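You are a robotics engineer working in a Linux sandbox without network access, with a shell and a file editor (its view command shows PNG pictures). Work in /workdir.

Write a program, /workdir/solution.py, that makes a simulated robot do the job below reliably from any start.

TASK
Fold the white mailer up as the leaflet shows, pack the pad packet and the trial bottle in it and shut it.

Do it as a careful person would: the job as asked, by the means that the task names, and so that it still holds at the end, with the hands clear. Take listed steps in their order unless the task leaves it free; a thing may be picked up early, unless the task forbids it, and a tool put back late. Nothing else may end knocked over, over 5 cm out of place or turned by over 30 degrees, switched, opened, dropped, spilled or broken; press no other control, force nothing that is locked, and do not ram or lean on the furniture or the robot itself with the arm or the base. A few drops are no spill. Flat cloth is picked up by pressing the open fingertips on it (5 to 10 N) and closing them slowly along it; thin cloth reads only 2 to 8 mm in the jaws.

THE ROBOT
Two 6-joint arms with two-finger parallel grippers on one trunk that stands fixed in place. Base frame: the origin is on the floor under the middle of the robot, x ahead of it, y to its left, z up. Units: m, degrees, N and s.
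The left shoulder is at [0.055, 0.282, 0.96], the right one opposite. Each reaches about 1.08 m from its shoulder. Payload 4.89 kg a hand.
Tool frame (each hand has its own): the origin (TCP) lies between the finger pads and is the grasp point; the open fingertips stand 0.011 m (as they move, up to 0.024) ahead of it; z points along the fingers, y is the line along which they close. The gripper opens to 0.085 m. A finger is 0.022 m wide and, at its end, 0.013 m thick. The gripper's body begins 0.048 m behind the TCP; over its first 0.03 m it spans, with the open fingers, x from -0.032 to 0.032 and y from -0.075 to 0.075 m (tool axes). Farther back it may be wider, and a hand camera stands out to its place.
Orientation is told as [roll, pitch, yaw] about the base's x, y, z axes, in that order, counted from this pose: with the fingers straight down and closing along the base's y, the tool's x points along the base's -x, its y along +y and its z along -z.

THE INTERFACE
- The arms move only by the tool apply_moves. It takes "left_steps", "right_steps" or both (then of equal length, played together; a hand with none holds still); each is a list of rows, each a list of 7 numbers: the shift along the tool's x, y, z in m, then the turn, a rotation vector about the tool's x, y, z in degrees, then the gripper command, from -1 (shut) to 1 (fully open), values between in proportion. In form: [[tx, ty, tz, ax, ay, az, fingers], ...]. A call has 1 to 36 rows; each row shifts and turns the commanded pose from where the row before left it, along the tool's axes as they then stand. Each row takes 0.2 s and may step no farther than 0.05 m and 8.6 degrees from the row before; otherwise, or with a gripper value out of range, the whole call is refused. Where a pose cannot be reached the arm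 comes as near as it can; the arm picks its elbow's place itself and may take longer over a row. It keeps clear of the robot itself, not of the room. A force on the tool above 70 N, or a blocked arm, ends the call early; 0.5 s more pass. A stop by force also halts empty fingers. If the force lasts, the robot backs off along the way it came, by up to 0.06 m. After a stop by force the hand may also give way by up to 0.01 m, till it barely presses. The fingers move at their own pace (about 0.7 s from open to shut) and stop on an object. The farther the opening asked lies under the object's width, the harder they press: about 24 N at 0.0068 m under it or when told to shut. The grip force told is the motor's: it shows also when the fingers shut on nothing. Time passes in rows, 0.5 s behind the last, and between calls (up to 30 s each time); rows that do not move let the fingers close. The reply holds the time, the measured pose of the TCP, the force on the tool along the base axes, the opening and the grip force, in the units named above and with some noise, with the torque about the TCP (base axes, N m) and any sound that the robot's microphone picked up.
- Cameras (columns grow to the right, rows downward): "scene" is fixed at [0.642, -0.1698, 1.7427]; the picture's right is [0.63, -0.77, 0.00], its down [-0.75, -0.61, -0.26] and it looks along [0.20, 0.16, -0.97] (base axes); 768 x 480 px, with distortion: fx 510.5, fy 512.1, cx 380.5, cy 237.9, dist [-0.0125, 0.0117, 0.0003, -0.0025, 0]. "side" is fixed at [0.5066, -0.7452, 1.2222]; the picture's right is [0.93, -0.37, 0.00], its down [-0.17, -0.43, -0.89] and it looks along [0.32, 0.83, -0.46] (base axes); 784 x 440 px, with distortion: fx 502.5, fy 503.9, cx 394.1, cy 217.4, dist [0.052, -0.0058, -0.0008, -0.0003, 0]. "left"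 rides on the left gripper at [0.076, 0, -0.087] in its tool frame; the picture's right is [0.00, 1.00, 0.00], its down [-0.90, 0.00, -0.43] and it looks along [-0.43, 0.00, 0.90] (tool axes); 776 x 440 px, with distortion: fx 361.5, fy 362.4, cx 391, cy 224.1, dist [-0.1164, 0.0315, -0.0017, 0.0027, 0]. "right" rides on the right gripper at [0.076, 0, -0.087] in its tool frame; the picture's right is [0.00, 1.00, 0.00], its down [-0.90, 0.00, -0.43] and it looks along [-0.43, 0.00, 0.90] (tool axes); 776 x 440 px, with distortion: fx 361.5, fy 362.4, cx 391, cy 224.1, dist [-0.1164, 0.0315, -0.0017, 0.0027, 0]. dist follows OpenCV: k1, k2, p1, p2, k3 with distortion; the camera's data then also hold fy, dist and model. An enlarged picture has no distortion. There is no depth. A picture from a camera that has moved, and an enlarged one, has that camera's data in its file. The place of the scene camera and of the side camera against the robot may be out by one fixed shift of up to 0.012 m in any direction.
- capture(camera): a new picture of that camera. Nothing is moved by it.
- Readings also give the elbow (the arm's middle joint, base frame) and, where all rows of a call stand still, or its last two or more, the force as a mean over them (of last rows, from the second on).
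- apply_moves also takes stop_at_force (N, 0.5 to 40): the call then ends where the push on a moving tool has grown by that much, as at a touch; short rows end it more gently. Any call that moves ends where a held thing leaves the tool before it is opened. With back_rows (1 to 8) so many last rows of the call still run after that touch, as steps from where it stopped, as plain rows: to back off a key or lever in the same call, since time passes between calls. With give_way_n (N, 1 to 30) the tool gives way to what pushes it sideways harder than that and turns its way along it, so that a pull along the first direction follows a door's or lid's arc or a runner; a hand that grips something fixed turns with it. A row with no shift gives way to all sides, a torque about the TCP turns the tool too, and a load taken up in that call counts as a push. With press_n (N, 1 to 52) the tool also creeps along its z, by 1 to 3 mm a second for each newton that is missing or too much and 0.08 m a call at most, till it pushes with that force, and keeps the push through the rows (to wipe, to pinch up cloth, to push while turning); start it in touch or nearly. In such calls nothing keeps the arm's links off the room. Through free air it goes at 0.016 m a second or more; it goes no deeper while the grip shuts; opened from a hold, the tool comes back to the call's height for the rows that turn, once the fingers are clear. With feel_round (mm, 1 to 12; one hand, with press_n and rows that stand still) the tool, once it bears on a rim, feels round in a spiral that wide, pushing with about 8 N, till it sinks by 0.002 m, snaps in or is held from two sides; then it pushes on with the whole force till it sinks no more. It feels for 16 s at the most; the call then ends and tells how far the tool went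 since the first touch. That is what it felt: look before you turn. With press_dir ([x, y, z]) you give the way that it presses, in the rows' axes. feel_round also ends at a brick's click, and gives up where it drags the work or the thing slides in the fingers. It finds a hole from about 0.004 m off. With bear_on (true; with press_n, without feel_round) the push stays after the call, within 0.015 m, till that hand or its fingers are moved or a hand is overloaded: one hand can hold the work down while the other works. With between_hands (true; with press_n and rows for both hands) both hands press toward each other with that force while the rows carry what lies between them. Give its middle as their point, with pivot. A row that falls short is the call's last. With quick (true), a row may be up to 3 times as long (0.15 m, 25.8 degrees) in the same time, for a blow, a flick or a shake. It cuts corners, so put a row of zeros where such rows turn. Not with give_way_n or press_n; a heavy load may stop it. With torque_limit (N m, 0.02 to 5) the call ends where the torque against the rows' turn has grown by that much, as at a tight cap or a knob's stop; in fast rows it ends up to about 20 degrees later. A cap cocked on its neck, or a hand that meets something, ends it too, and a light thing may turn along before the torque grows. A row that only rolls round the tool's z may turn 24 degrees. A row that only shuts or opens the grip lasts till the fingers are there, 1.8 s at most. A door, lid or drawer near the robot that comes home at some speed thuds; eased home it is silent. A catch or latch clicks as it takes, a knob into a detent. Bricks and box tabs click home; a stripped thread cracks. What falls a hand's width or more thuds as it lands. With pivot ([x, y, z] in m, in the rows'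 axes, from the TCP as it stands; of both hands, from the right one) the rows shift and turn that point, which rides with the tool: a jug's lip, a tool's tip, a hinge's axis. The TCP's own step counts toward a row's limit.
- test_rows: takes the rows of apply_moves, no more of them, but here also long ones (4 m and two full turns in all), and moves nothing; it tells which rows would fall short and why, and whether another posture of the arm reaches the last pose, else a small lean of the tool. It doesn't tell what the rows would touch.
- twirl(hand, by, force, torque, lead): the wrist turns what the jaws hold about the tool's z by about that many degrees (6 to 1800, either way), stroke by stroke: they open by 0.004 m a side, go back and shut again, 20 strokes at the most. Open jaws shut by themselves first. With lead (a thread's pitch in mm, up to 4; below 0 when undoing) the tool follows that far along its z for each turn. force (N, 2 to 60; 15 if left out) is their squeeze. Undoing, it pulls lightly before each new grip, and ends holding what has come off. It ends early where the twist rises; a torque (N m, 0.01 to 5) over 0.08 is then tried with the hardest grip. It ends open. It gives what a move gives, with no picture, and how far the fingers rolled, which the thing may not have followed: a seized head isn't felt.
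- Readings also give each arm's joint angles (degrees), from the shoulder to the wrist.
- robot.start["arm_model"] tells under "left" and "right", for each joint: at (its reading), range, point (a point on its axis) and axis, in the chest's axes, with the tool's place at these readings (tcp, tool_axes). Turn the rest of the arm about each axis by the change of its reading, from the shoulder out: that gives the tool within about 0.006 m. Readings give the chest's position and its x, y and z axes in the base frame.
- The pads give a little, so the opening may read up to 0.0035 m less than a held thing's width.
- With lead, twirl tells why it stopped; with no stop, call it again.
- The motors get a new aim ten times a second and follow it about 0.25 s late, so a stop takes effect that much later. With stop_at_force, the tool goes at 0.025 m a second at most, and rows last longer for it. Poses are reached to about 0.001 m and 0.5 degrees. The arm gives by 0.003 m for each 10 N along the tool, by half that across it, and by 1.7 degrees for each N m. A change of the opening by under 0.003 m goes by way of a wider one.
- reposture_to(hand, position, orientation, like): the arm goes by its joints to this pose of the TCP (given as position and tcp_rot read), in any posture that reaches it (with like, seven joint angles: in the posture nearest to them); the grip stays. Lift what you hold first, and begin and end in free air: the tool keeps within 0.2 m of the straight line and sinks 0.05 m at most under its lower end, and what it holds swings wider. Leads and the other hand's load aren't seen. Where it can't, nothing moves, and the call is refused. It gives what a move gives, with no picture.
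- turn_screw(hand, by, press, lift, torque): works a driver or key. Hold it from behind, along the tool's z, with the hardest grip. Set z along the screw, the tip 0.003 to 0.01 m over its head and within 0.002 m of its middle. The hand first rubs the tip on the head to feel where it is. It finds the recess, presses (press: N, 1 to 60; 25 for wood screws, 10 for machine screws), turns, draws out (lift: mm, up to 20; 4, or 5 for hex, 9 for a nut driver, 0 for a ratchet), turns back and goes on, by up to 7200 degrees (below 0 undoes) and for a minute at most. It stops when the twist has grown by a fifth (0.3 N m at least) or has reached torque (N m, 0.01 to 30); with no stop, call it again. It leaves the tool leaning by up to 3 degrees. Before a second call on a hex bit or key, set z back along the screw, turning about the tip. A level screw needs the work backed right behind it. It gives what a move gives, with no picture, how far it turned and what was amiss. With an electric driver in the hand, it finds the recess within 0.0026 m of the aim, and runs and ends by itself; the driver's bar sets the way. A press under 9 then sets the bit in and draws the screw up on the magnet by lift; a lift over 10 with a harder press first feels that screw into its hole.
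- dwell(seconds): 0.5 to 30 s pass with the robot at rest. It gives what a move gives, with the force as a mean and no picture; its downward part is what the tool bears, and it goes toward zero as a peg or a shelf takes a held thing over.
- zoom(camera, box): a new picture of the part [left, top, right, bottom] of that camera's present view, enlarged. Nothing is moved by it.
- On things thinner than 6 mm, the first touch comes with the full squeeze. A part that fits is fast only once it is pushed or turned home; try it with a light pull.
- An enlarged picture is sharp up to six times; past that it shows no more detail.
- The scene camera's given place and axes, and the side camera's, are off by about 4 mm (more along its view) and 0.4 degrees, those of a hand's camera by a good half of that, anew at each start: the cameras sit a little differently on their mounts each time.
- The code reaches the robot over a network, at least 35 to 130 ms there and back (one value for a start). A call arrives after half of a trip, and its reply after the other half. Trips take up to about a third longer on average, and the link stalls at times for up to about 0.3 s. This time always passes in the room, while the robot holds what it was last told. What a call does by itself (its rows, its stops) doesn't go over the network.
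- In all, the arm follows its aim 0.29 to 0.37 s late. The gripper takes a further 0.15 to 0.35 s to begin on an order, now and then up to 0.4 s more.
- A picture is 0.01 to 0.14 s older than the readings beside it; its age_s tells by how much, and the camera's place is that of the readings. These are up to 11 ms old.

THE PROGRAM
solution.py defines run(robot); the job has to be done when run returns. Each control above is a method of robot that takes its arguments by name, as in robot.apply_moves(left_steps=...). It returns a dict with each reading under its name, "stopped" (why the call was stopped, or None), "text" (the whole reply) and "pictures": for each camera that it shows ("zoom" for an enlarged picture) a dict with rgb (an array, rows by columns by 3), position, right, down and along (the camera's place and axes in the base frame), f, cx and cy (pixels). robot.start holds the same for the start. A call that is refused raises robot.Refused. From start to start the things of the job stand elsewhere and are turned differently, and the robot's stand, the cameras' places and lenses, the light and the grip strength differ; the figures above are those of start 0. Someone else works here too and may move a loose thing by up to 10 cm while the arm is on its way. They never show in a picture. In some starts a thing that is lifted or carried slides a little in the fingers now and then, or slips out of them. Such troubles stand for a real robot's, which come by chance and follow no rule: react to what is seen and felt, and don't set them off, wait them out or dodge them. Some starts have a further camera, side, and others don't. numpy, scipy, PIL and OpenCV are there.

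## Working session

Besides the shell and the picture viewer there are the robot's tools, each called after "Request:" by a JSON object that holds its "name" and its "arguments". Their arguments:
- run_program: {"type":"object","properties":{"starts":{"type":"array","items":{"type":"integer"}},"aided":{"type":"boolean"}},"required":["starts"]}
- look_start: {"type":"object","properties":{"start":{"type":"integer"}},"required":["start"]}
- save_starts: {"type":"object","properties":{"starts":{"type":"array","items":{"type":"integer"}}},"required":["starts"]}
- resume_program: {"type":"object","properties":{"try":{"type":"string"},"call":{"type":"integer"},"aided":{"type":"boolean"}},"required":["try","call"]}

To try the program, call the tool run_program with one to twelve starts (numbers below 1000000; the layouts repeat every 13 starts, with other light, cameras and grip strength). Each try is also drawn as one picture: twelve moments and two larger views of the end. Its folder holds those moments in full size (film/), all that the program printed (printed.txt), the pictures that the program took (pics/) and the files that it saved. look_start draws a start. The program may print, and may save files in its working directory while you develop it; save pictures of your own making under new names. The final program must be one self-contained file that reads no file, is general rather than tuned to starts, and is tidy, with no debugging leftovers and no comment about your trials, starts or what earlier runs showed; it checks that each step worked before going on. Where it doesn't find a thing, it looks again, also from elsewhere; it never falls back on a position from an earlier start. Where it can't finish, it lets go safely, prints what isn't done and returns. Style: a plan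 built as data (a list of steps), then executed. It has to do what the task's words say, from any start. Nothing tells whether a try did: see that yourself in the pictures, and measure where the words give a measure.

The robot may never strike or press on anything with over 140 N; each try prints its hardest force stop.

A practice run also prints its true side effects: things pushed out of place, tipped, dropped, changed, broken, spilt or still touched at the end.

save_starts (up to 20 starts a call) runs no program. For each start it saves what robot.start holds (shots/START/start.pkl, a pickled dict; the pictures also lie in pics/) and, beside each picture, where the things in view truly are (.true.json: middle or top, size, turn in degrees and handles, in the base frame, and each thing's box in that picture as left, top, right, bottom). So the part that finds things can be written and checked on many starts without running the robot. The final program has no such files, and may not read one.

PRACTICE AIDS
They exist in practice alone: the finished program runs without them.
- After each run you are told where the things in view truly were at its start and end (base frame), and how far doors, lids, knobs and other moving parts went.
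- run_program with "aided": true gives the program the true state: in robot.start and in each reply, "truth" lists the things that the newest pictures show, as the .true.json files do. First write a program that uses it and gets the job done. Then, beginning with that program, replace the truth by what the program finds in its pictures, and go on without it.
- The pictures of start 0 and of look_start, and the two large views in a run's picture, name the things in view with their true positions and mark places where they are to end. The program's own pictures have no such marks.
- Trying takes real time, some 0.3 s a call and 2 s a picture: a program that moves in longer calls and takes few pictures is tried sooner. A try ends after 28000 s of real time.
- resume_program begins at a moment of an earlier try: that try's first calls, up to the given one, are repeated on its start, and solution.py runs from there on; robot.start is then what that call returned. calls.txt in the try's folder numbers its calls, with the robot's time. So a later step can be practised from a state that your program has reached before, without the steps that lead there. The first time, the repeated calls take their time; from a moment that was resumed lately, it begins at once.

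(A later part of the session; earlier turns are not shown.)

```bash
cd /workdir && cat dev.py && cat ex.py
```

```text
import numpy as np, time, json, pickle
np.set_printoptions(suppress=True)
from scipy.spatial.transform import Rotation as Rot
R0=np.diag([-1.,1.,-1.])
def rpy2R(a): return Rot.from_euler('xyz',a,degrees=True).as_matrix()@R0
def R2rpy(R): return Rot.from_matrix(R@R0.T).as_euler('xyz',degrees=True)
def rot(axis,deg):
    a=np.array(axis,float); return Rot.from_rotvec(a/np.linalg.norm(a)*np.radians(deg)).as_matrix()
def Rz(d): return rot([0,0,1],d)
def A(*x): return np.array(x,float)
def G(w): return float(np.clip(w/0.085*2-1,-1,1))
def tipz(w):
    y=0.037-(0.0854-w)/2
    return 0.011+np.sqrt(0.0575**2-y*y)-0.044
SH={'left':'L','right':'R','front':'F','back':'B','outer':'o','inner':'i','wall':'w','top':'t','ear':'e','lid':'lid','wing':'wg','tuck':'tuck','flap':''}
class Rig:
    def __init__(s,robot):
        s.r=robot; s.last=robot.start; s.cmd={}; s.T={}; s.n=0
        for h in('left','right'):
            s.sync(h); s.cmd[h][2]=s.last[h+'_width'] if s.last[h+'_width']>0.004 else 0
        s.take(robot.start); st=pickle.load(open('/workdir/shots/0/start.pkl','rb')); s.kin={h:Kin(st,h) for h in('left','right')}
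        if robot.start['t']>0:
            import glob,os
            num=lambda f:np.array(os.path.basename(f)[:-4].split('_'),float)
            k=num(s.key(robot.start))
            f=min(glob.glob('/workdir/states/*.pkl'),key=lambda f:(round(np.linalg.norm((num(f)-k)/[0.03*k[0]+1,0.004,0.004])/2),-os.path.getmtime(f)))
            s.cmd,s.T,s.cams,s.mem,s.n=pickle.load(open(f,'rb'))
        else: s.cams={k:dict(v,rgb=np.zeros(v['rgb'].shape[:2]+(0,))) for k,v in robot.start['pictures'].items()}; s.mem={}
    def key(s,r): return '/workdir/states/%.1f_%.3f_%.3f.pkl'%(r['t'],r['left_position'][0],r['right_position'][0])
    def mark(s,tag=''):
        s.take(s.r.dwell(seconds=0.5)); s.n+=1
        pickle.dump((s.cmd,s.T,s.cams,s.mem,s.n),open(s.key(s.last),'wb')); print('MARK',tag,'t=%.1f'%s.last['t'])
    def take(s,r):
        s.last=r if 'left_position' in r else s.last
        s.fresh=set()
        tr=r.get('truth') or []
        if isinstance(tr,dict): tr=tr['things']
        for t in tr: s.T[t['name']]=t; s.fresh.add(t['name'])
    def meas(s,h): return np.array(s.last[h+'_position']),rpy2R(s.last[h+'_tcp_rot'])
    def sync(s,h):
        p,R=s.meas(h); s.cmd[h]=[p,R,s.cmd[h][2] if h in s.cmd else 0.085]
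    def F(s,h): return np.array(s.last[h+'_ft_force'])
    def angles(s):
        return ' '.join(''.join(SH[w] for w in n.split()[2:])+'=%.0f'%s.T[n]['now'] for n in sorted(s.fresh) if abs(s.T[n].get('now',0))>0.5 and not(s.mem.get('tray') and abs(s.T[n]['now']-90)<4 and n.split()[-2:][0] in('outer','inner','wall','front','back') and len(n.split())==5))
    def look(s,cams=('scene',),tag=''):
        fr=set()
        for c in cams:
            s.take(s.r.capture(camera=c)); s.n+=1; fr|=s.fresh
        s.fresh=fr; m=s.T.get('white mailer',{})
        print(tag,'#%d'%s.n,m.get('centre'),m.get('yaw'),m.get('tilt'),s.angles())
    def frame(s):
        m=s.T['white mailer']; return A(m['centre'][0],m['centre'][1],0.74),Rz(m['yaw'])
    def interp(s,a,b,step=0.04,ang=8.0,n=None):
        rv=Rot.from_matrix(a[1].T@b[1]).as_rotvec()
        if n is None: n=max(1,int(np.ceil(max(np.linalg.norm(b[0]-a[0])/step,np.degrees(np.linalg.norm(rv))/ang)-1e-9)))
        return [[a[0]+(b[0]-a[0])*k/n,a[1]@Rot.from_rotvec(rv*k/n).as_matrix(),b[2]] for k in range(1,n+1)]
    def rows(s,h,path):
        out=[];p,R,_=s.cmd[h]
        for q,Q,w in path:
            out.append([*map(float,R.T@(q-p)),*map(float,np.degrees(Rot.from_matrix(R.T@Q).as_rotvec())),G(w)]); p,R=q,Q
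        return out
    def play(s,left=None,right=None,**kw):
        P={h:list(p) for h,p in(('left',left),('right',right)) if p}
        n=max(len(p) for p in P.values())
        for p in P.values(): p+=[p[-1]]*(n-len(p))
        for h,p in P.items():
            q=np.delete(s.last[h+'_joint angles'],2)
            for j,(a,b,_) in enumerate(p):
                q,e=s.kin[h].ik(a,b,q)
                pts=s.kin[h].fk(q)[2][3:]; c=np.hypot(np.maximum(0,s.mem.get('edge',0.591)-pts[:,0]),np.maximum(0,pts[:,2]-0.74)).min()
                if c<0.09: raise RuntimeError('WRIST LOW %s row %d c=%.3f'%(h,j,c))
                if e>0.002: raise RuntimeError('UNREACH %s row %d/%d %s %s e=%.3f'%(h,j,n,np.round(a,3),np.round(q),e))
        for i in range(0,n,36):
            r=s.r.apply_moves(**{h+'_steps':s.rows(h,p[i:i+36]) for h,p in P.items()},**kw); s.n+=1
            s.take(r)
            for h,p in P.items(): s.cmd[h]=list(p[i:i+36][-1])
            short=[k+': '+str(r[k]) for k in r if 'reach' in k or 'short' in str(r[k])[:300] and k not in('text','truth')]
            if short:
                print('SHORT',s.n,short)
                raise RuntimeError('short')
            if r['stopped'] or 'press_n' in kw:
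                for h in P: s.sync(h)
            known=("mean force",'position','tcp_rot','ft_force','ft_torque','width','grasp_force','joint angles','elbow','axes',"z of")
            for k in r:
                if k not in('t','text','stopped','truth','pictures') and not k.endswith(known) and not k.startswith('stopped'): print('  NOTE',s.n,k,':',r[k])
            if r['stopped'] and 'held thing' in r['stopped']:
                import re
                j=i+int(re.search(r'row (\d+)',r['stopped']).group(1))-1; print('  (left the tool, row %d/%d)'%(j+1,n))
                return s.play(**{h:s.interp(s.cmd[h],p[j])+p[j+1:] for h,p in P.items()},**kw)
            if r['stopped']:
                if 'stop_at_force' not in kw: raise RuntimeError('STOP %d %s'%(s.n,r['stopped']))
                break
        return r
    def path(s,h,*way,step=0.04,ang=8.0):
        a=s.cmd[h];out=[]
        for w in way:
            b=[a[i] if i>=len(w) or w[i] is None else w[i] for i in range(3)]; b[0]=np.array(b[0],float)
            out+=s.interp(a,b,step,ang); a=b
        return out
    def trip(s,h,*way,step=0.045,ang=8.0):
        "like path, but turns the way that keeps joint 6 in range"
        k=s.kin[h]; a=s.cmd[h]; out=[]; qa,_=k.ik(a[0],a[1],np.delete(s.last[h+'_joint angles'],2))
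        for b in way:
            b=[a[i] if i>=len(b) or b[i] is None else b[i] for i in range(3)]
            qb=k.solve(b[0],b[1]); n=max(1,int(np.ceil(np.linalg.norm(b[0]-a[0])/step)))
            while True:
                Rs=[a[1]]+[k.fk(qa+(qb-qa)*i/n)[1] for i in range(1,n)]+[b[1]]
                if max(Rot.from_matrix(x.T@y).magnitude() for x,y in zip(Rs,Rs[1:]))<np.radians(ang): break
                n+=1
            out+=[[a[0]+(b[0]-a[0])*i/n,Rs[i],b[2]] for i in range(1,n+1)]; a,qa=b,qb
        return out
    def to(s,h,*way,**kw): return s.play(**{h:s.trip(h,*way)},**kw)
    def go(s,h,*way,step=0.04,ang=8.0,**kw): return s.play(**{h:s.path(h,*way,step=step,ang=ang)},**kw)
    def st(s,h,tag=''):
        p,R=s.meas(h); print(tag,h,'t',s.last['t'],'p',p,'err',np.round((p-s.cmd[h][0])*1000,1),'rot',s.last[h+'_tcp_rot'],'F',s.last[h+'_ft_force'],'w',s.last[h+'_width'])

class Kin:
    def __init__(s,start,h):
        m=start['arm_model'][h]; idx=[0,1,3,4,5,6]
        C=np.array(start['chest position'])
        s.at=np.array(m['at'])[idx]; s.rng=np.array(m['range'])[idx]
        s.pt=np.array(m['point'])[idx]+C; s.ax=np.array(m['axis'])[idx]; s.ax/=np.linalg.norm(s.ax,axis=1)[:,None]
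        s.p=np.array(m['tcp'])+C; s.R=np.array(m['tool_axes']).T
    def fk(s,q):
        R=np.eye(3);t=np.zeros(3);pts=[];axs=[]
        for i in range(6):
            pts.append(R@s.pt[i]+t); axs.append(R@s.ax[i])
            Q=Rot.from_rotvec(s.ax[i]*np.radians(q[i]-s.at[i])).as_matrix()
            t=t+R@(s.pt[i]-Q@s.pt[i]); R=R@Q
        return R@s.p+t,R@s.R,np.array(pts),np.array(axs)
    def ik(s,p,R,q,it=40):
        q=np.array(q,float)
        for _ in range(it):
            P,Q,pts,axs=s.fk(q)
            e=np.r_[p-P,0.3*Rot.from_matrix(R@Q.T).as_rotvec()]
            if np.linalg.norm(e)<2e-4: break
            J=np.r_[np.cross(axs,P-pts).T,0.3*axs.T]
            d=np.degrees(J.T@np.linalg.solve(J@J.T+1e-4*np.eye(6),e))
            q=np.clip(q+d*min(1,20/abs(d).max()),s.rng[:,0],s.rng[:,1])
        return q,np.linalg.norm(e)
    def solve(s,p,R):
        for q6 in(0,120,-120):
            q,e=s.ik(p,R,[0,30,90,120,90,q6],100)
            if e<0.001: return q
        raise RuntimeError('no ik %s %s'%(p,np.round(q)))
def px(c,p):
    d=np.array(p)-c['position']; z=d@c['along']
    return c['cx']+c['f']*(d@c['right'])/z, c['cy']+c['f']*(d@c['down'])/z, c['f']/z
def zoom(g,cam,p,half=0.1,tag=''):
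    c=g.r.start['pictures'][cam] if 'cams' not in g.__dict__ else g.cams[cam]
    x,y,k=px(c,p); half*=k; H,W=c['rgb'].shape[:2]
    r=g.r.zoom(camera=cam,box=[int(max(0,x-half*1.7)),int(max(0,y-half)),int(min(W,x+half*1.7)),int(min(H,y+half))]); g.take(r); g.n+=1
    m=g.T.get('white mailer',{})
    print(tag,'z#%d'%g.n,m.get('centre'),m.get('yaw'),m.get('tilt'),g.angles())
    return r
def Rzy(z,y):
    z=A(*z)/np.linalg.norm(z); y=A(*y); y=y-z*(y@z); y/=np.linalg.norm(y); return np.array([np.cross(y,z),y,z]).T
from dev import *
cs=lambda d:np.cos(np.radians(d))
sn=lambda d:np.sin(np.radians(d))
SG={'left':-1,'right':1}
def span(a,b,d=8): return np.linspace(a,b,int(np.ceil(abs(b-a)/d))+1)
class Fr:
    def __init__(s,o,M): s.o=o; s.M=M
    def W(s,*p): return s.o+s.M@A(*p)/1000
    def L(s,p): return s.M.T@(np.array(p)-s.o)*1000
    def P(s,tip,z=(0,0,-1),x=(0,-1,0),w=0,off=(0,0,0)):
        "pose with fingertip point (+off in tool axes, mm) at tip; x = camera side; w mm"
        z=A(*z)/np.linalg.norm(z); R=s.M@Rzy(z,np.cross(z,x)); w=w/1000
        return [s.W(*tip)-R@(A(0,0,tipz(w))+A(*off)/1000),R,w]
def up(p,d): return [p[0]+A(0,0,d/1000),p[1],p[2]]
def back(p,d): return [p[0]-p[1][:,2]*d/1000,p[1],p[2]]
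def wid(p,w): return [p[0],p[1],w/1000]
def both(g,L,R,**kw):
    k={x:kw.pop(x) for x in('step','ang') if x in kw}
    return g.play(left=g.path('left',*L,**k),right=g.path('right',*R,**k),**kw)
def see(g,tag,cam=None,at=(0,0,40),half=0.16,**kw):
    if type(g.r).__name__=='Sim':
        g.look(tag=tag); g.r.report(); g.r.snap(tag,at=tuple(A(*at)/1000+A(0,0,0.03)),**kw)
    else:
        cam=cam or g.mem.get('cam','side'); F=g.mem['F']; zoom(g,cam if cam in g.cams else 'scene',F.W(*at),half,tag)
    print('      F',*[np.round(g.mem['F'].M.T@g.F(h)).astype(int) for h in SG],'w',g.last['left_width'],g.last['right_width'])
def frame(g):
    g.mem['F']=F=Fr(*g.frame()); return F
def pull(g,edge,v_edge=-40):
    F=frame(g); T=Fr(A(edge-v_edge/1000,F.o[1],0.74),Rz(-90))
    st=[F.P((s*175,75,0),x=(s,0,0),off=(0,0,0)) for s in(-1,1)]
    en=[T.P((s*175,50.4+6.5,0),x=(s,0,0)) for s in(-1,1)]
    both(g,[up(st[0],80),up(st[0],4)],[up(st[1],80),up(st[1],4)])
    both(g,[up(st[0],-2.5)],[up(st[1],-2.5)],step=0.003)
    both(g,[up(en[0],-2.5)],[up(en[1],-2.5)],step=0.012)
    both(g,[up(T.P((-175,65,0),x=(-1,0,0)),8),up(en[0],150)],[up(T.P((175,65,0),x=(1,0,0)),8),up(en[1],150)])
    g.mem['F']=T
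def wallgrip(F,h,th,el,w=0,u=52,r=30,lean=20):
    "pinch on the front wall: base rolled by th about the back hinge, tool at elevation el"
    H=A(SG[h]*u,53.5-107*cs(th),0.75+107*sn(th)); d=A(0,-cs(el),sn(el))
    p=F.P(H+r*d,-d*cs(lean)-A(SG[h]*sn(lean),0,0),(SG[h],0,0),0); p[2]=w/1000; return p
def roll(g,top=147,hold_s=(30,30)):
    F=frame(g)
    p=wallgrip(F,'right',0,20,56); q=[p[0]+F.M@A(0,-0.06,0),p[1],p[2]]
    hold=F.P((-62,195,0),(0.2,0,-1),(-1,0,0))
    both(g,[up(hold,60)],[up(q,100),q])
    g.go('right',p,step=0.02); g.go('right',wid(p,0)); see(g,'pinched',az=-20)
    g.go('left',up(hold,5),up(hold,-2),step=0.02)
    el=lambda th:min(88,20+th*0.75)
    g.go('right',*[wallgrip(F,'right',t,el(t)) for t in span(0,110,6)])
    g.go('left',up(hold,30),F.P((-280,195,80),(0.2,0,-1),(-1,0,0)))
    g.go('right',*[wallgrip(F,'right',t,el(t)) for t in span(110,135,6)])
    for a,b in((135,top),):
        g.go('right',*[wallgrip(F,'right',t,el(t)) for t in span(a,b,2)]); see(g,'top',az=-10,at=(0,80,60))
    for t in hold_s: g.r.dwell(seconds=t); see(g,'held',at=(0,80,60))
    g.go('right',*[wallgrip(F,'right',t,np.interp(t,[0,70,120],[90,50,88])) for t in span(top,70,5)])
    g.go('right',*[wallgrip(F,'right',t,np.interp(t,[0,70,120],[90,50,90])) for t in span(70,0,6)]); see(g,'down',az=-10)
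    g.take(g.r.dwell(seconds=0.6)); f=g.F('right')[2]; print('down force',f)
    g.go('right',up(g.cmd['right'],max(0,f-1)/3.4))

def front_ear(g,h,top=163):
    F=g.mem['F']; s=SG[h]
    def P(e,z=22,r=33):
        d=A(s*cs(e),sn(e),0); n=A(s*sn(e),-cs(e),0)
        return F.P(A(s*83.4,-53.5,z)+r*d+n*(0.75+11*abs(n[1])+13*abs(n[0])),(-s*0.15,0,-1),(0,-1,0))
    g.to(h,up(P(-20),110),P(-20))
    g.go(h,*[P(e) for e in span(-20,top,12)]); see(g,'f ear',az=90+s*130,el=40)
    g.go(h,*[P(e) for e in span(top,110,12)],up(P(110),90),step=0.02)
def back_ear(g,h,top=163,nudge=True):
    F=g.mem['F']; s=SG[h]
    def P(e):
        k=lambda *v:np.interp(e,[0,60,100,160],v)
        d=A(s*cs(e),-sn(e),0); n=A(s*sn(e),cs(e),0); t=k(0,25,70,90)
        return F.P(A(s*83.4,53.5,k(16,14,10,7))+k(40,38,35,33)*d+n*k(14,14,13,12),(-s*k(.85,.8,.45,.2),k(0,.05,.25,.36),-1),(s*cs(t),-sn(t),0))
    a=P(0); a[0]=a[0]+F.M@A(0,0.028,0); b=[a[0]+F.M@A(s*0.04,0,0),a[1],0]
    g.to(h,up(b,100),b,a); see(g,'b ear0',az=90+s*130,el=40)
    g.go(h,*[P(e) for e in span(0,90,10)],step=0.015); see(g,'b ear90',az=90+s*130,el=40)
    g.go(h,*[P(e) for e in span(90,top,10)]); see(g,'b ear',az=90+s*130,el=40)
    g.go(h,*[P(e) for e in span(top,70,12)],back(P(70),60),step=0.02)
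    if not nudge: return
    n=lambda t,u=120:F.P((s*u,53.5+125*cs(t)+9,125*sn(t)),(-s*1.2,-0.1,-1),(s,0,0))
    g.go(h,n(100,185),n(60,185),n(60)); g.go(h,n(97),step=0.015); g.go(h,n(70),n(70,185)); see(g,'nudged',az=90+s*130,el=40)
def turned(p,c,axis,deg):
    Q=rot(axis,deg); return [c+Q@(p[0]-c),Q@p[1],p[2]]
def shift(g,h,du,dv):
    F=g.mem['F']; d=F.M@A(du,dv,0)/1000; p=g.cmd[h]; g.go(h,(p[0]+d,),step=0.006); g.mem['F']=Fr(F.o+d,F.M)
def sideP(F,s):
    def P(a,z,t,w,v=-4,f=0):
        "inner face of the inner finger's tip at (a,z), tool leaning outward by t"
        y=A(s*cs(t),0,-sn(t)); return F.P(A(s*a,v,z)+y*w/2,(-s*sn(t),f,-cs(t)),(0,-1,0),w)
    O=lambda a,z,t,w:P(a-w*cs(t),z+w*sn(t),t,w)
    return P,O
def side1(g,h):
    F=g.mem['F']; s=SG[h]; V=lambda t:see(g,t,az=-90,el=15,at=(s*80,0,40),half=0.12); P,O=sideP(F,s)
    a=P(245,-24,48,0,-47,.45)
    g.to(h,up(a,150),up(a,45)); assert not g.go(h,a,step=0.006,stop_at_force=8)['stopped']
    g.go(h,P(202,-24,48,0,-47,.45),step=0.02)
    g.go(h,P(200,-10,48,0,-46,.45),P(198,16,48,0,-43,.3),P(194,38,48,0,-28,.1),P(182,58,45,0),step=0.008)
    g.go(h,*[P(178-w*0.6,62+w*0.55,45+w/5.6,w) for w in span(0,56,7)],step=0.012)
    g.go(h,P(115,103,55,56),P(85,104,55,56),O(86,50,55,56),step=0.008); V('caught')
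def side2(g,h):
    F=g.mem['F']; s=SG[h]; P,O=sideP(F,s)
    def V(t): g.look([h],t); print('     ',np.round(F.M.T@g.F(h)),g.last[h+'_width'],g.last[h+'_grasp_force'],np.round(F.L(g.meas(h)[0]),1))
    def I(a,z,t): w=(86-a)/cs(t); return P(a,z,t,w)
    I=lambda a,z,t:P(a,z,t,(86.3-a)/cs(t))
    g.go(h,I(56,80,48),I(56,63,30),step=0.005,ang=5); V('flat')
    g.go(h,I(58,50,12),I(62,42,0),step=0.005,ang=5); V('down')
    g.go(h,O(86.3,42,0,30),O(86.3,13,0,30),step=0.008); V('low')
    g.go(h,*[O(86.3,13,0,w) for w in(24,20,16,13,10)],*[wid(O(86.3,13,0,6.4),3)]*3); V('closed')
    g.go(h,wid(O(86.3,-3,0,6.4),3),step=0.002); V('slid')
    c=O(86.3,5,0,6.4)
    g.go(h,wid(c,10),wid(c,10),wid(c,10),wid(c,24),wid(c,24),up(wid(c,24),80)); V('let go')
    c=P(81,66,0,0,-10); g.go(h,up(c,15),up(c,15),up(c,15)); g.go(h,up(c,-5),step=0.003); V('pressed'); g.go(h,up(c,60)); V('done')
def swap(g,a,b):
    F=g.mem['F']; p=wallgrip(F,b,0,90,30,u=48)
    g.to(b,back(p,70)); g.go(b,p,step=0.02); g.go(b,wid(p,0)); see(g,'both')
    c=wid(g.cmd[a],30); g.go(a,c); g.go(a,back(c,70),[c[0]+F.M@A(SG[a]*0.12,0,0.12)]); see(g,'swapped')
def pack(g,h,name,u,v,wd):
    F=g.mem['F']; s=SG[h]; t=g.T[name]; I=Fr(A(*t['centre'][:2],0.74),Rz(t['yaw'])); zt=t['size'][2]*1000-9
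    x=min(((1,0,0),(-1,0,0)),key=lambda x:(I.M@A(*x))[0])
    p=I.P((0,0,zt),x=x,w=wd); o=wid(p,80)
    g.to(h,up(o,130)); g.go(h,o,step=0.02); g.go(h,wid(p,0)); g.go(h,up(wid(p,0),130)); print('held',g.last[h+'_width'],g.F(h))
    q=wid(F.P((u,v,1.5+zt+wd/2*sn(9)),(s*sn(9),0,-cs(9)),(0,-1,0),wd),0)
    g.to(h,[q[0]+F.M@A(s*0.22,-0.01,0.115),q[1]],up(q,115)); g.go(h,up(q,15),step=0.02); r=g.go(h,q,step=0.005,stop_at_force=6); print(r['stopped']); see(g,'in')
    c=wid(g.cmd[h],wd+6); g.go(h,c,c); g.go(h,up(c,120),[c[0]+F.M@A(s*0.2,-0.05,0.16)]); g.look(['scene']); print(name,F.L(g.T[name]['centre']),g.T[name]['yaw'])
class Lid:
    def __init__(l,F,beta,b=84):
        l.F=F; l.H=A(0,53.5+63.9*cs(b),0.75+63.9*sn(b)); l.d=A(0,-cs(beta),sn(beta)); l.n=A(0,-sn(beta),-cs(beta)); l.beta=beta
    def at(l,u,s,n=0): return l.H+A(u,0,0)+s*l.d+n*l.n
def clamp(g,h):
    F=g.mem['F']; s=SG[h]; L=Lid(F,95)
    p=F.P(L.at(s*64,70),-A(s*cs(35),0,0)-sn(35)*L.d,L.d,0)
    g.to(h,back(wid(p,50),110)); g.go(h,wid(p,50),step=0.02); g.go(h,p); see(g,'clamp',at=(0,40,120))
def flap(g,h,top=135):
    F=g.mem['F']; s=SG[h]; L=Lid(F,95)
    def P(c):
        e=95-c; d=A(0,-cs(e),sn(e)); n=A(0,sn(e),cs(e))
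        return F.P(L.at(s*20,104.8)+35*d+5.75*n+A(0,6*np.clip(n[1]*4,-1,1),-5),(-s*0.2,0.15,-1),(0,-1,0))
    g.to(h,up(P(-25),70)); g.go(h,P(-25),*[P(c) for c in span(-25,top,10)],step=0.02); see(g,'flap',at=(0,40,120))
    g.go(h,*[P(c) for c in span(top,60,12)],up(P(60),40),[P(60)[0]+F.M@A(s*0.2,0,0.06)])
def wingP(F,h,a,beta=95,b=84,d=36,s_=62):
    s=SG[h]; L=Lid(F,beta,b); e=A(s*cs(a),0,0)+sn(a)*L.n; n=A(s*sn(a),0,0)-cs(a)*L.n
    return F.P(L.at(s*77.5,s_)+d*e+n*(0.75+np.interp(a,[0,45,90,130],[13,7,2,5]))+A(0,0,-6),(-s*cs(20),0,-sn(20)),(0,0,1))
def wing(g,h,top=125):
    F=g.mem['F']; a=wingP(F,h,-25)
    g.to(h,back(a,70)); g.go(h,a,*[wingP(F,h,x) for x in span(-25,top,10)],step=0.02); see(g,'wing',at=(0,40,120))
    g.go(h,*[wingP(F,h,x) for x in span(top,55,12)],back(wingP(F,h,55),60))
def hold(g,h):
    F=g.mem['F']; s=SG[h]; p=F.P((s*83,-22,36),(0,sn(30),-cs(30)),(0,-1,0),6.4)
    g.go(h,[g.cmd[h][0]+F.M@A(s*0.03,-0.06,0)]); g.to(h,back(wid(p,30),60)); g.go(h,wid(p,30),step=0.02); g.go(h,wid(p,2),wid(p,2),wid(p,2)); see(g,'hold',at=(0,40,120))
def release(g,h,w,d):
    c=wid(g.cmd[h],w); g.go(h,c,c,c,back(c,d))
def cgrip(F,h,beta,u=65,s_=68,w=36,gap=0,phi=20,psi=15):
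    s=SG[h]; L=Lid(F,beta,np.interp(beta,[55,95],[89,84])); U=A(s,0,0)
    y=sn(psi)*U+cs(psi)*L.n; z=cs(phi)*(sn(psi)*L.n-cs(psi)*U)-sn(phi)*L.d
    return F.P(L.at(s*u,s_,-1-gap)+y*w/2,z,L.d,w)
def wings_in(g,low=45):
    F=g.mem['F']; V=lambda t:see(g,t,cam='scene',at=(0,20,100))
    g.go('left',[g.cmd['left'][0]+F.M@A(-0.09,0,0)])
    for h in SG: g.to(h,cgrip(F,h,95,125,gap=6))
    both(g,*[[cgrip(F,h,95,gap=4)] for h in SG],step=0.01); V('wings')
    both(g,*[[cgrip(F,h,b) for b in span(92,68,4)] for h in SG]); V('68')
    both(g,*[[cgrip(F,h,b) for b in span(68,low,3)] for h in SG]); V('low')
    g.go('left',cgrip(F,'left',low,85),cgrip(F,'left',low,150),step=0.01); g.look(['left','scene'],'free')
def ridgeP(F,h,beta,c,b=88,r=30,extra=0):
    L=Lid(F,beta,b); R=L.at(SG[h]*10,104.8); e=beta-c; f=A(0,-cs(e),sn(e)); z=f-L.d; z/=np.linalg.norm(z)
    return F.P(R+r*(f-L.d)/2,z,(SG[h],0,0),r*np.linalg.norm(f+L.d)+1.5+extra)
def tuck(g,h='left',o='right',b0=45):
    F=g.mem['F']; a=ridgeP(F,h,b0,72,extra=20); V=lambda t:see(g,t,at=(0,0,70))
    g.to(h,up(g.cmd[h],60),back(a,70)); g.go(h,a,step=0.02); V('ridge')
    g.go(h,ridgeP(F,h,b0,72))
    g.go(o,cgrip(F,o,b0,85),cgrip(F,o,b0,150),step=0.01)
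    p=lambda v,z:F.P((SG[o]*55,v,z),(-SG[o],-0.25,-1),(SG[o],0,0))
    g.to(o,[g.cmd[o][0]+F.M@A(0,0.11,0)],p(100,60),p(80,20)); g.go(o,p(63,20),step=0.005); V('backed')
    g.go(h,*[ridgeP(F,h,b0,c) for c in span(72,115,5)]); V('V')
    g.go(h,*[ridgeP(F,h,b,115) for b in span(b0,33,3)]); V('33')
    g.go(h,*[ridgeP(F,h,b,115) for b in span(33,24,3)]); V('24')
    g.go(o,p(90,20),p(100,60),back(p(100,60),150)); V('24')
    g.mark('V')
    release(g,h,55,60); V('entered')
    P=lambda b:F.P(Lid(F,b,88).at(0,85,-1),(0,0,-1),(SG[h],0,0))
    g.to(h,up(P(45),15)); r=g.go(h,*[P(b) for b in span(45,-3,3)],stop_at_force=12); print(r['stopped']); V('pressed')
    g.go(h,up(g.cmd[h],100)); V('shut'); g.r.dwell(seconds=10); V('10s')
def lidP(F,h,beta,w,u=56,s_=55,gap=0,phi=35,psi=7):
    return cgrip(F,h,beta,u,s_,w,gap-0.25,phi,psi)
def grab_lid(g,h):
    F=g.mem['F']; V=lambda t:see(g,t,cam='scene',at=(0,20,100))
    g.to(h,lidP(F,h,95,36,125,90,6)); g.go(h,lidP(F,h,95,36,70,62,3),lidP(F,h,95,36),step=0.01); V('deep')
    g.go(h,*[lidP(F,h,95,w) for w in(30,24,18,13,9,6)])
    g.go(h,*[wid(lidP(F,h,95,5.5),0)]*3); V('pinch')
def flapP(F,h,beta,c,r=27):
    L=Lid(F,beta,np.interp(beta,[55,95],[89,84])); e=beta-c; d=A(0,-cs(e),sn(e)); n=A(0,sn(e),cs(e))
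    return F.P(L.at(SG[h]*5,104.8)+r*d+5.75*n,(0,sn(30),-cs(30)),(0,-1,0),off=(-6,0,-5))
def shut(g,h='right',o='left'):
    F=g.mem['F']; V=lambda t:see(g,t,cam='scene',at=(0,0,80))
    R=lambda b:wid(lidP(F,h,b,5.5),0); W=lambda a,b=95:wingP(F,o,a,b,np.interp(b,[55,95],[89,84]),30,72)
    g.to(o,back(W(-25),70)); g.go(o,*[W(a) for a in span(-25,100,10)],step=0.02); V('wing')
    for bs in(span(95,68,4),span(68,45,3)):
        g.play(**{h:[R(b) for b in bs],o:[W(100,b) for b in bs]}); V('b%d'%bs[-1])
    g.go(o,back(W(100,45),20),step=0.005); g.go(o,back(W(100,45),80)); V('wing free'); g.mark('45')
    a=flapP(F,o,45,40)
    g.to(o,[a[0]+F.M@A(SG[o]*0.12,0,0.04),a[1]],up(a,40)); g.go(o,*[flapP(F,o,45,c) for c in span(40,120,6)],step=0.015); V('flap')
    bs=span(45,27,2); g.play(**{h:[R(b) for b in bs],o:[flapP(F,o,b,120) for b in bs]}); V('27'); see(g,'27',at=(0,0,70))
    g.go(o,flapP(F,o,27,85),up(flapP(F,o,27,85),60),step=0.01); V('flap free'); g.mark('27')
    P=lambda b:F.P(Lid(F,b,89).at(SG[o]*5,85,-0.75)+A(0,-6,0)*0,(0,0,-1),(0,-1,0),off=(-6,0,-5)); P=lambda b:F.P(Lid(F,b,89).at(SG[o]*5,85,-5.75),(0,0,-1),(0,-1,0),off=(6,0,-5))
    g.to(o,up(P(27),25)); g.go(o,P(27),step=0.005)
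    c=lidP(F,h,27,11,gap=1.5); g.go(h,c,c,c); g.go(h,back(c,50),step=0.006); g.go(h,back(c,120)); V('let go')
    r=g.go(o,*[P(b) for b in span(27,-3,3)],stop_at_force=12); print(r['stopped']); V('pressed')
    g.go(o,up(g.cmd[o],100)); V('shut'); g.r.dwell(seconds=10); V('10s'); see(g,'end',at=(0,0,60))
```

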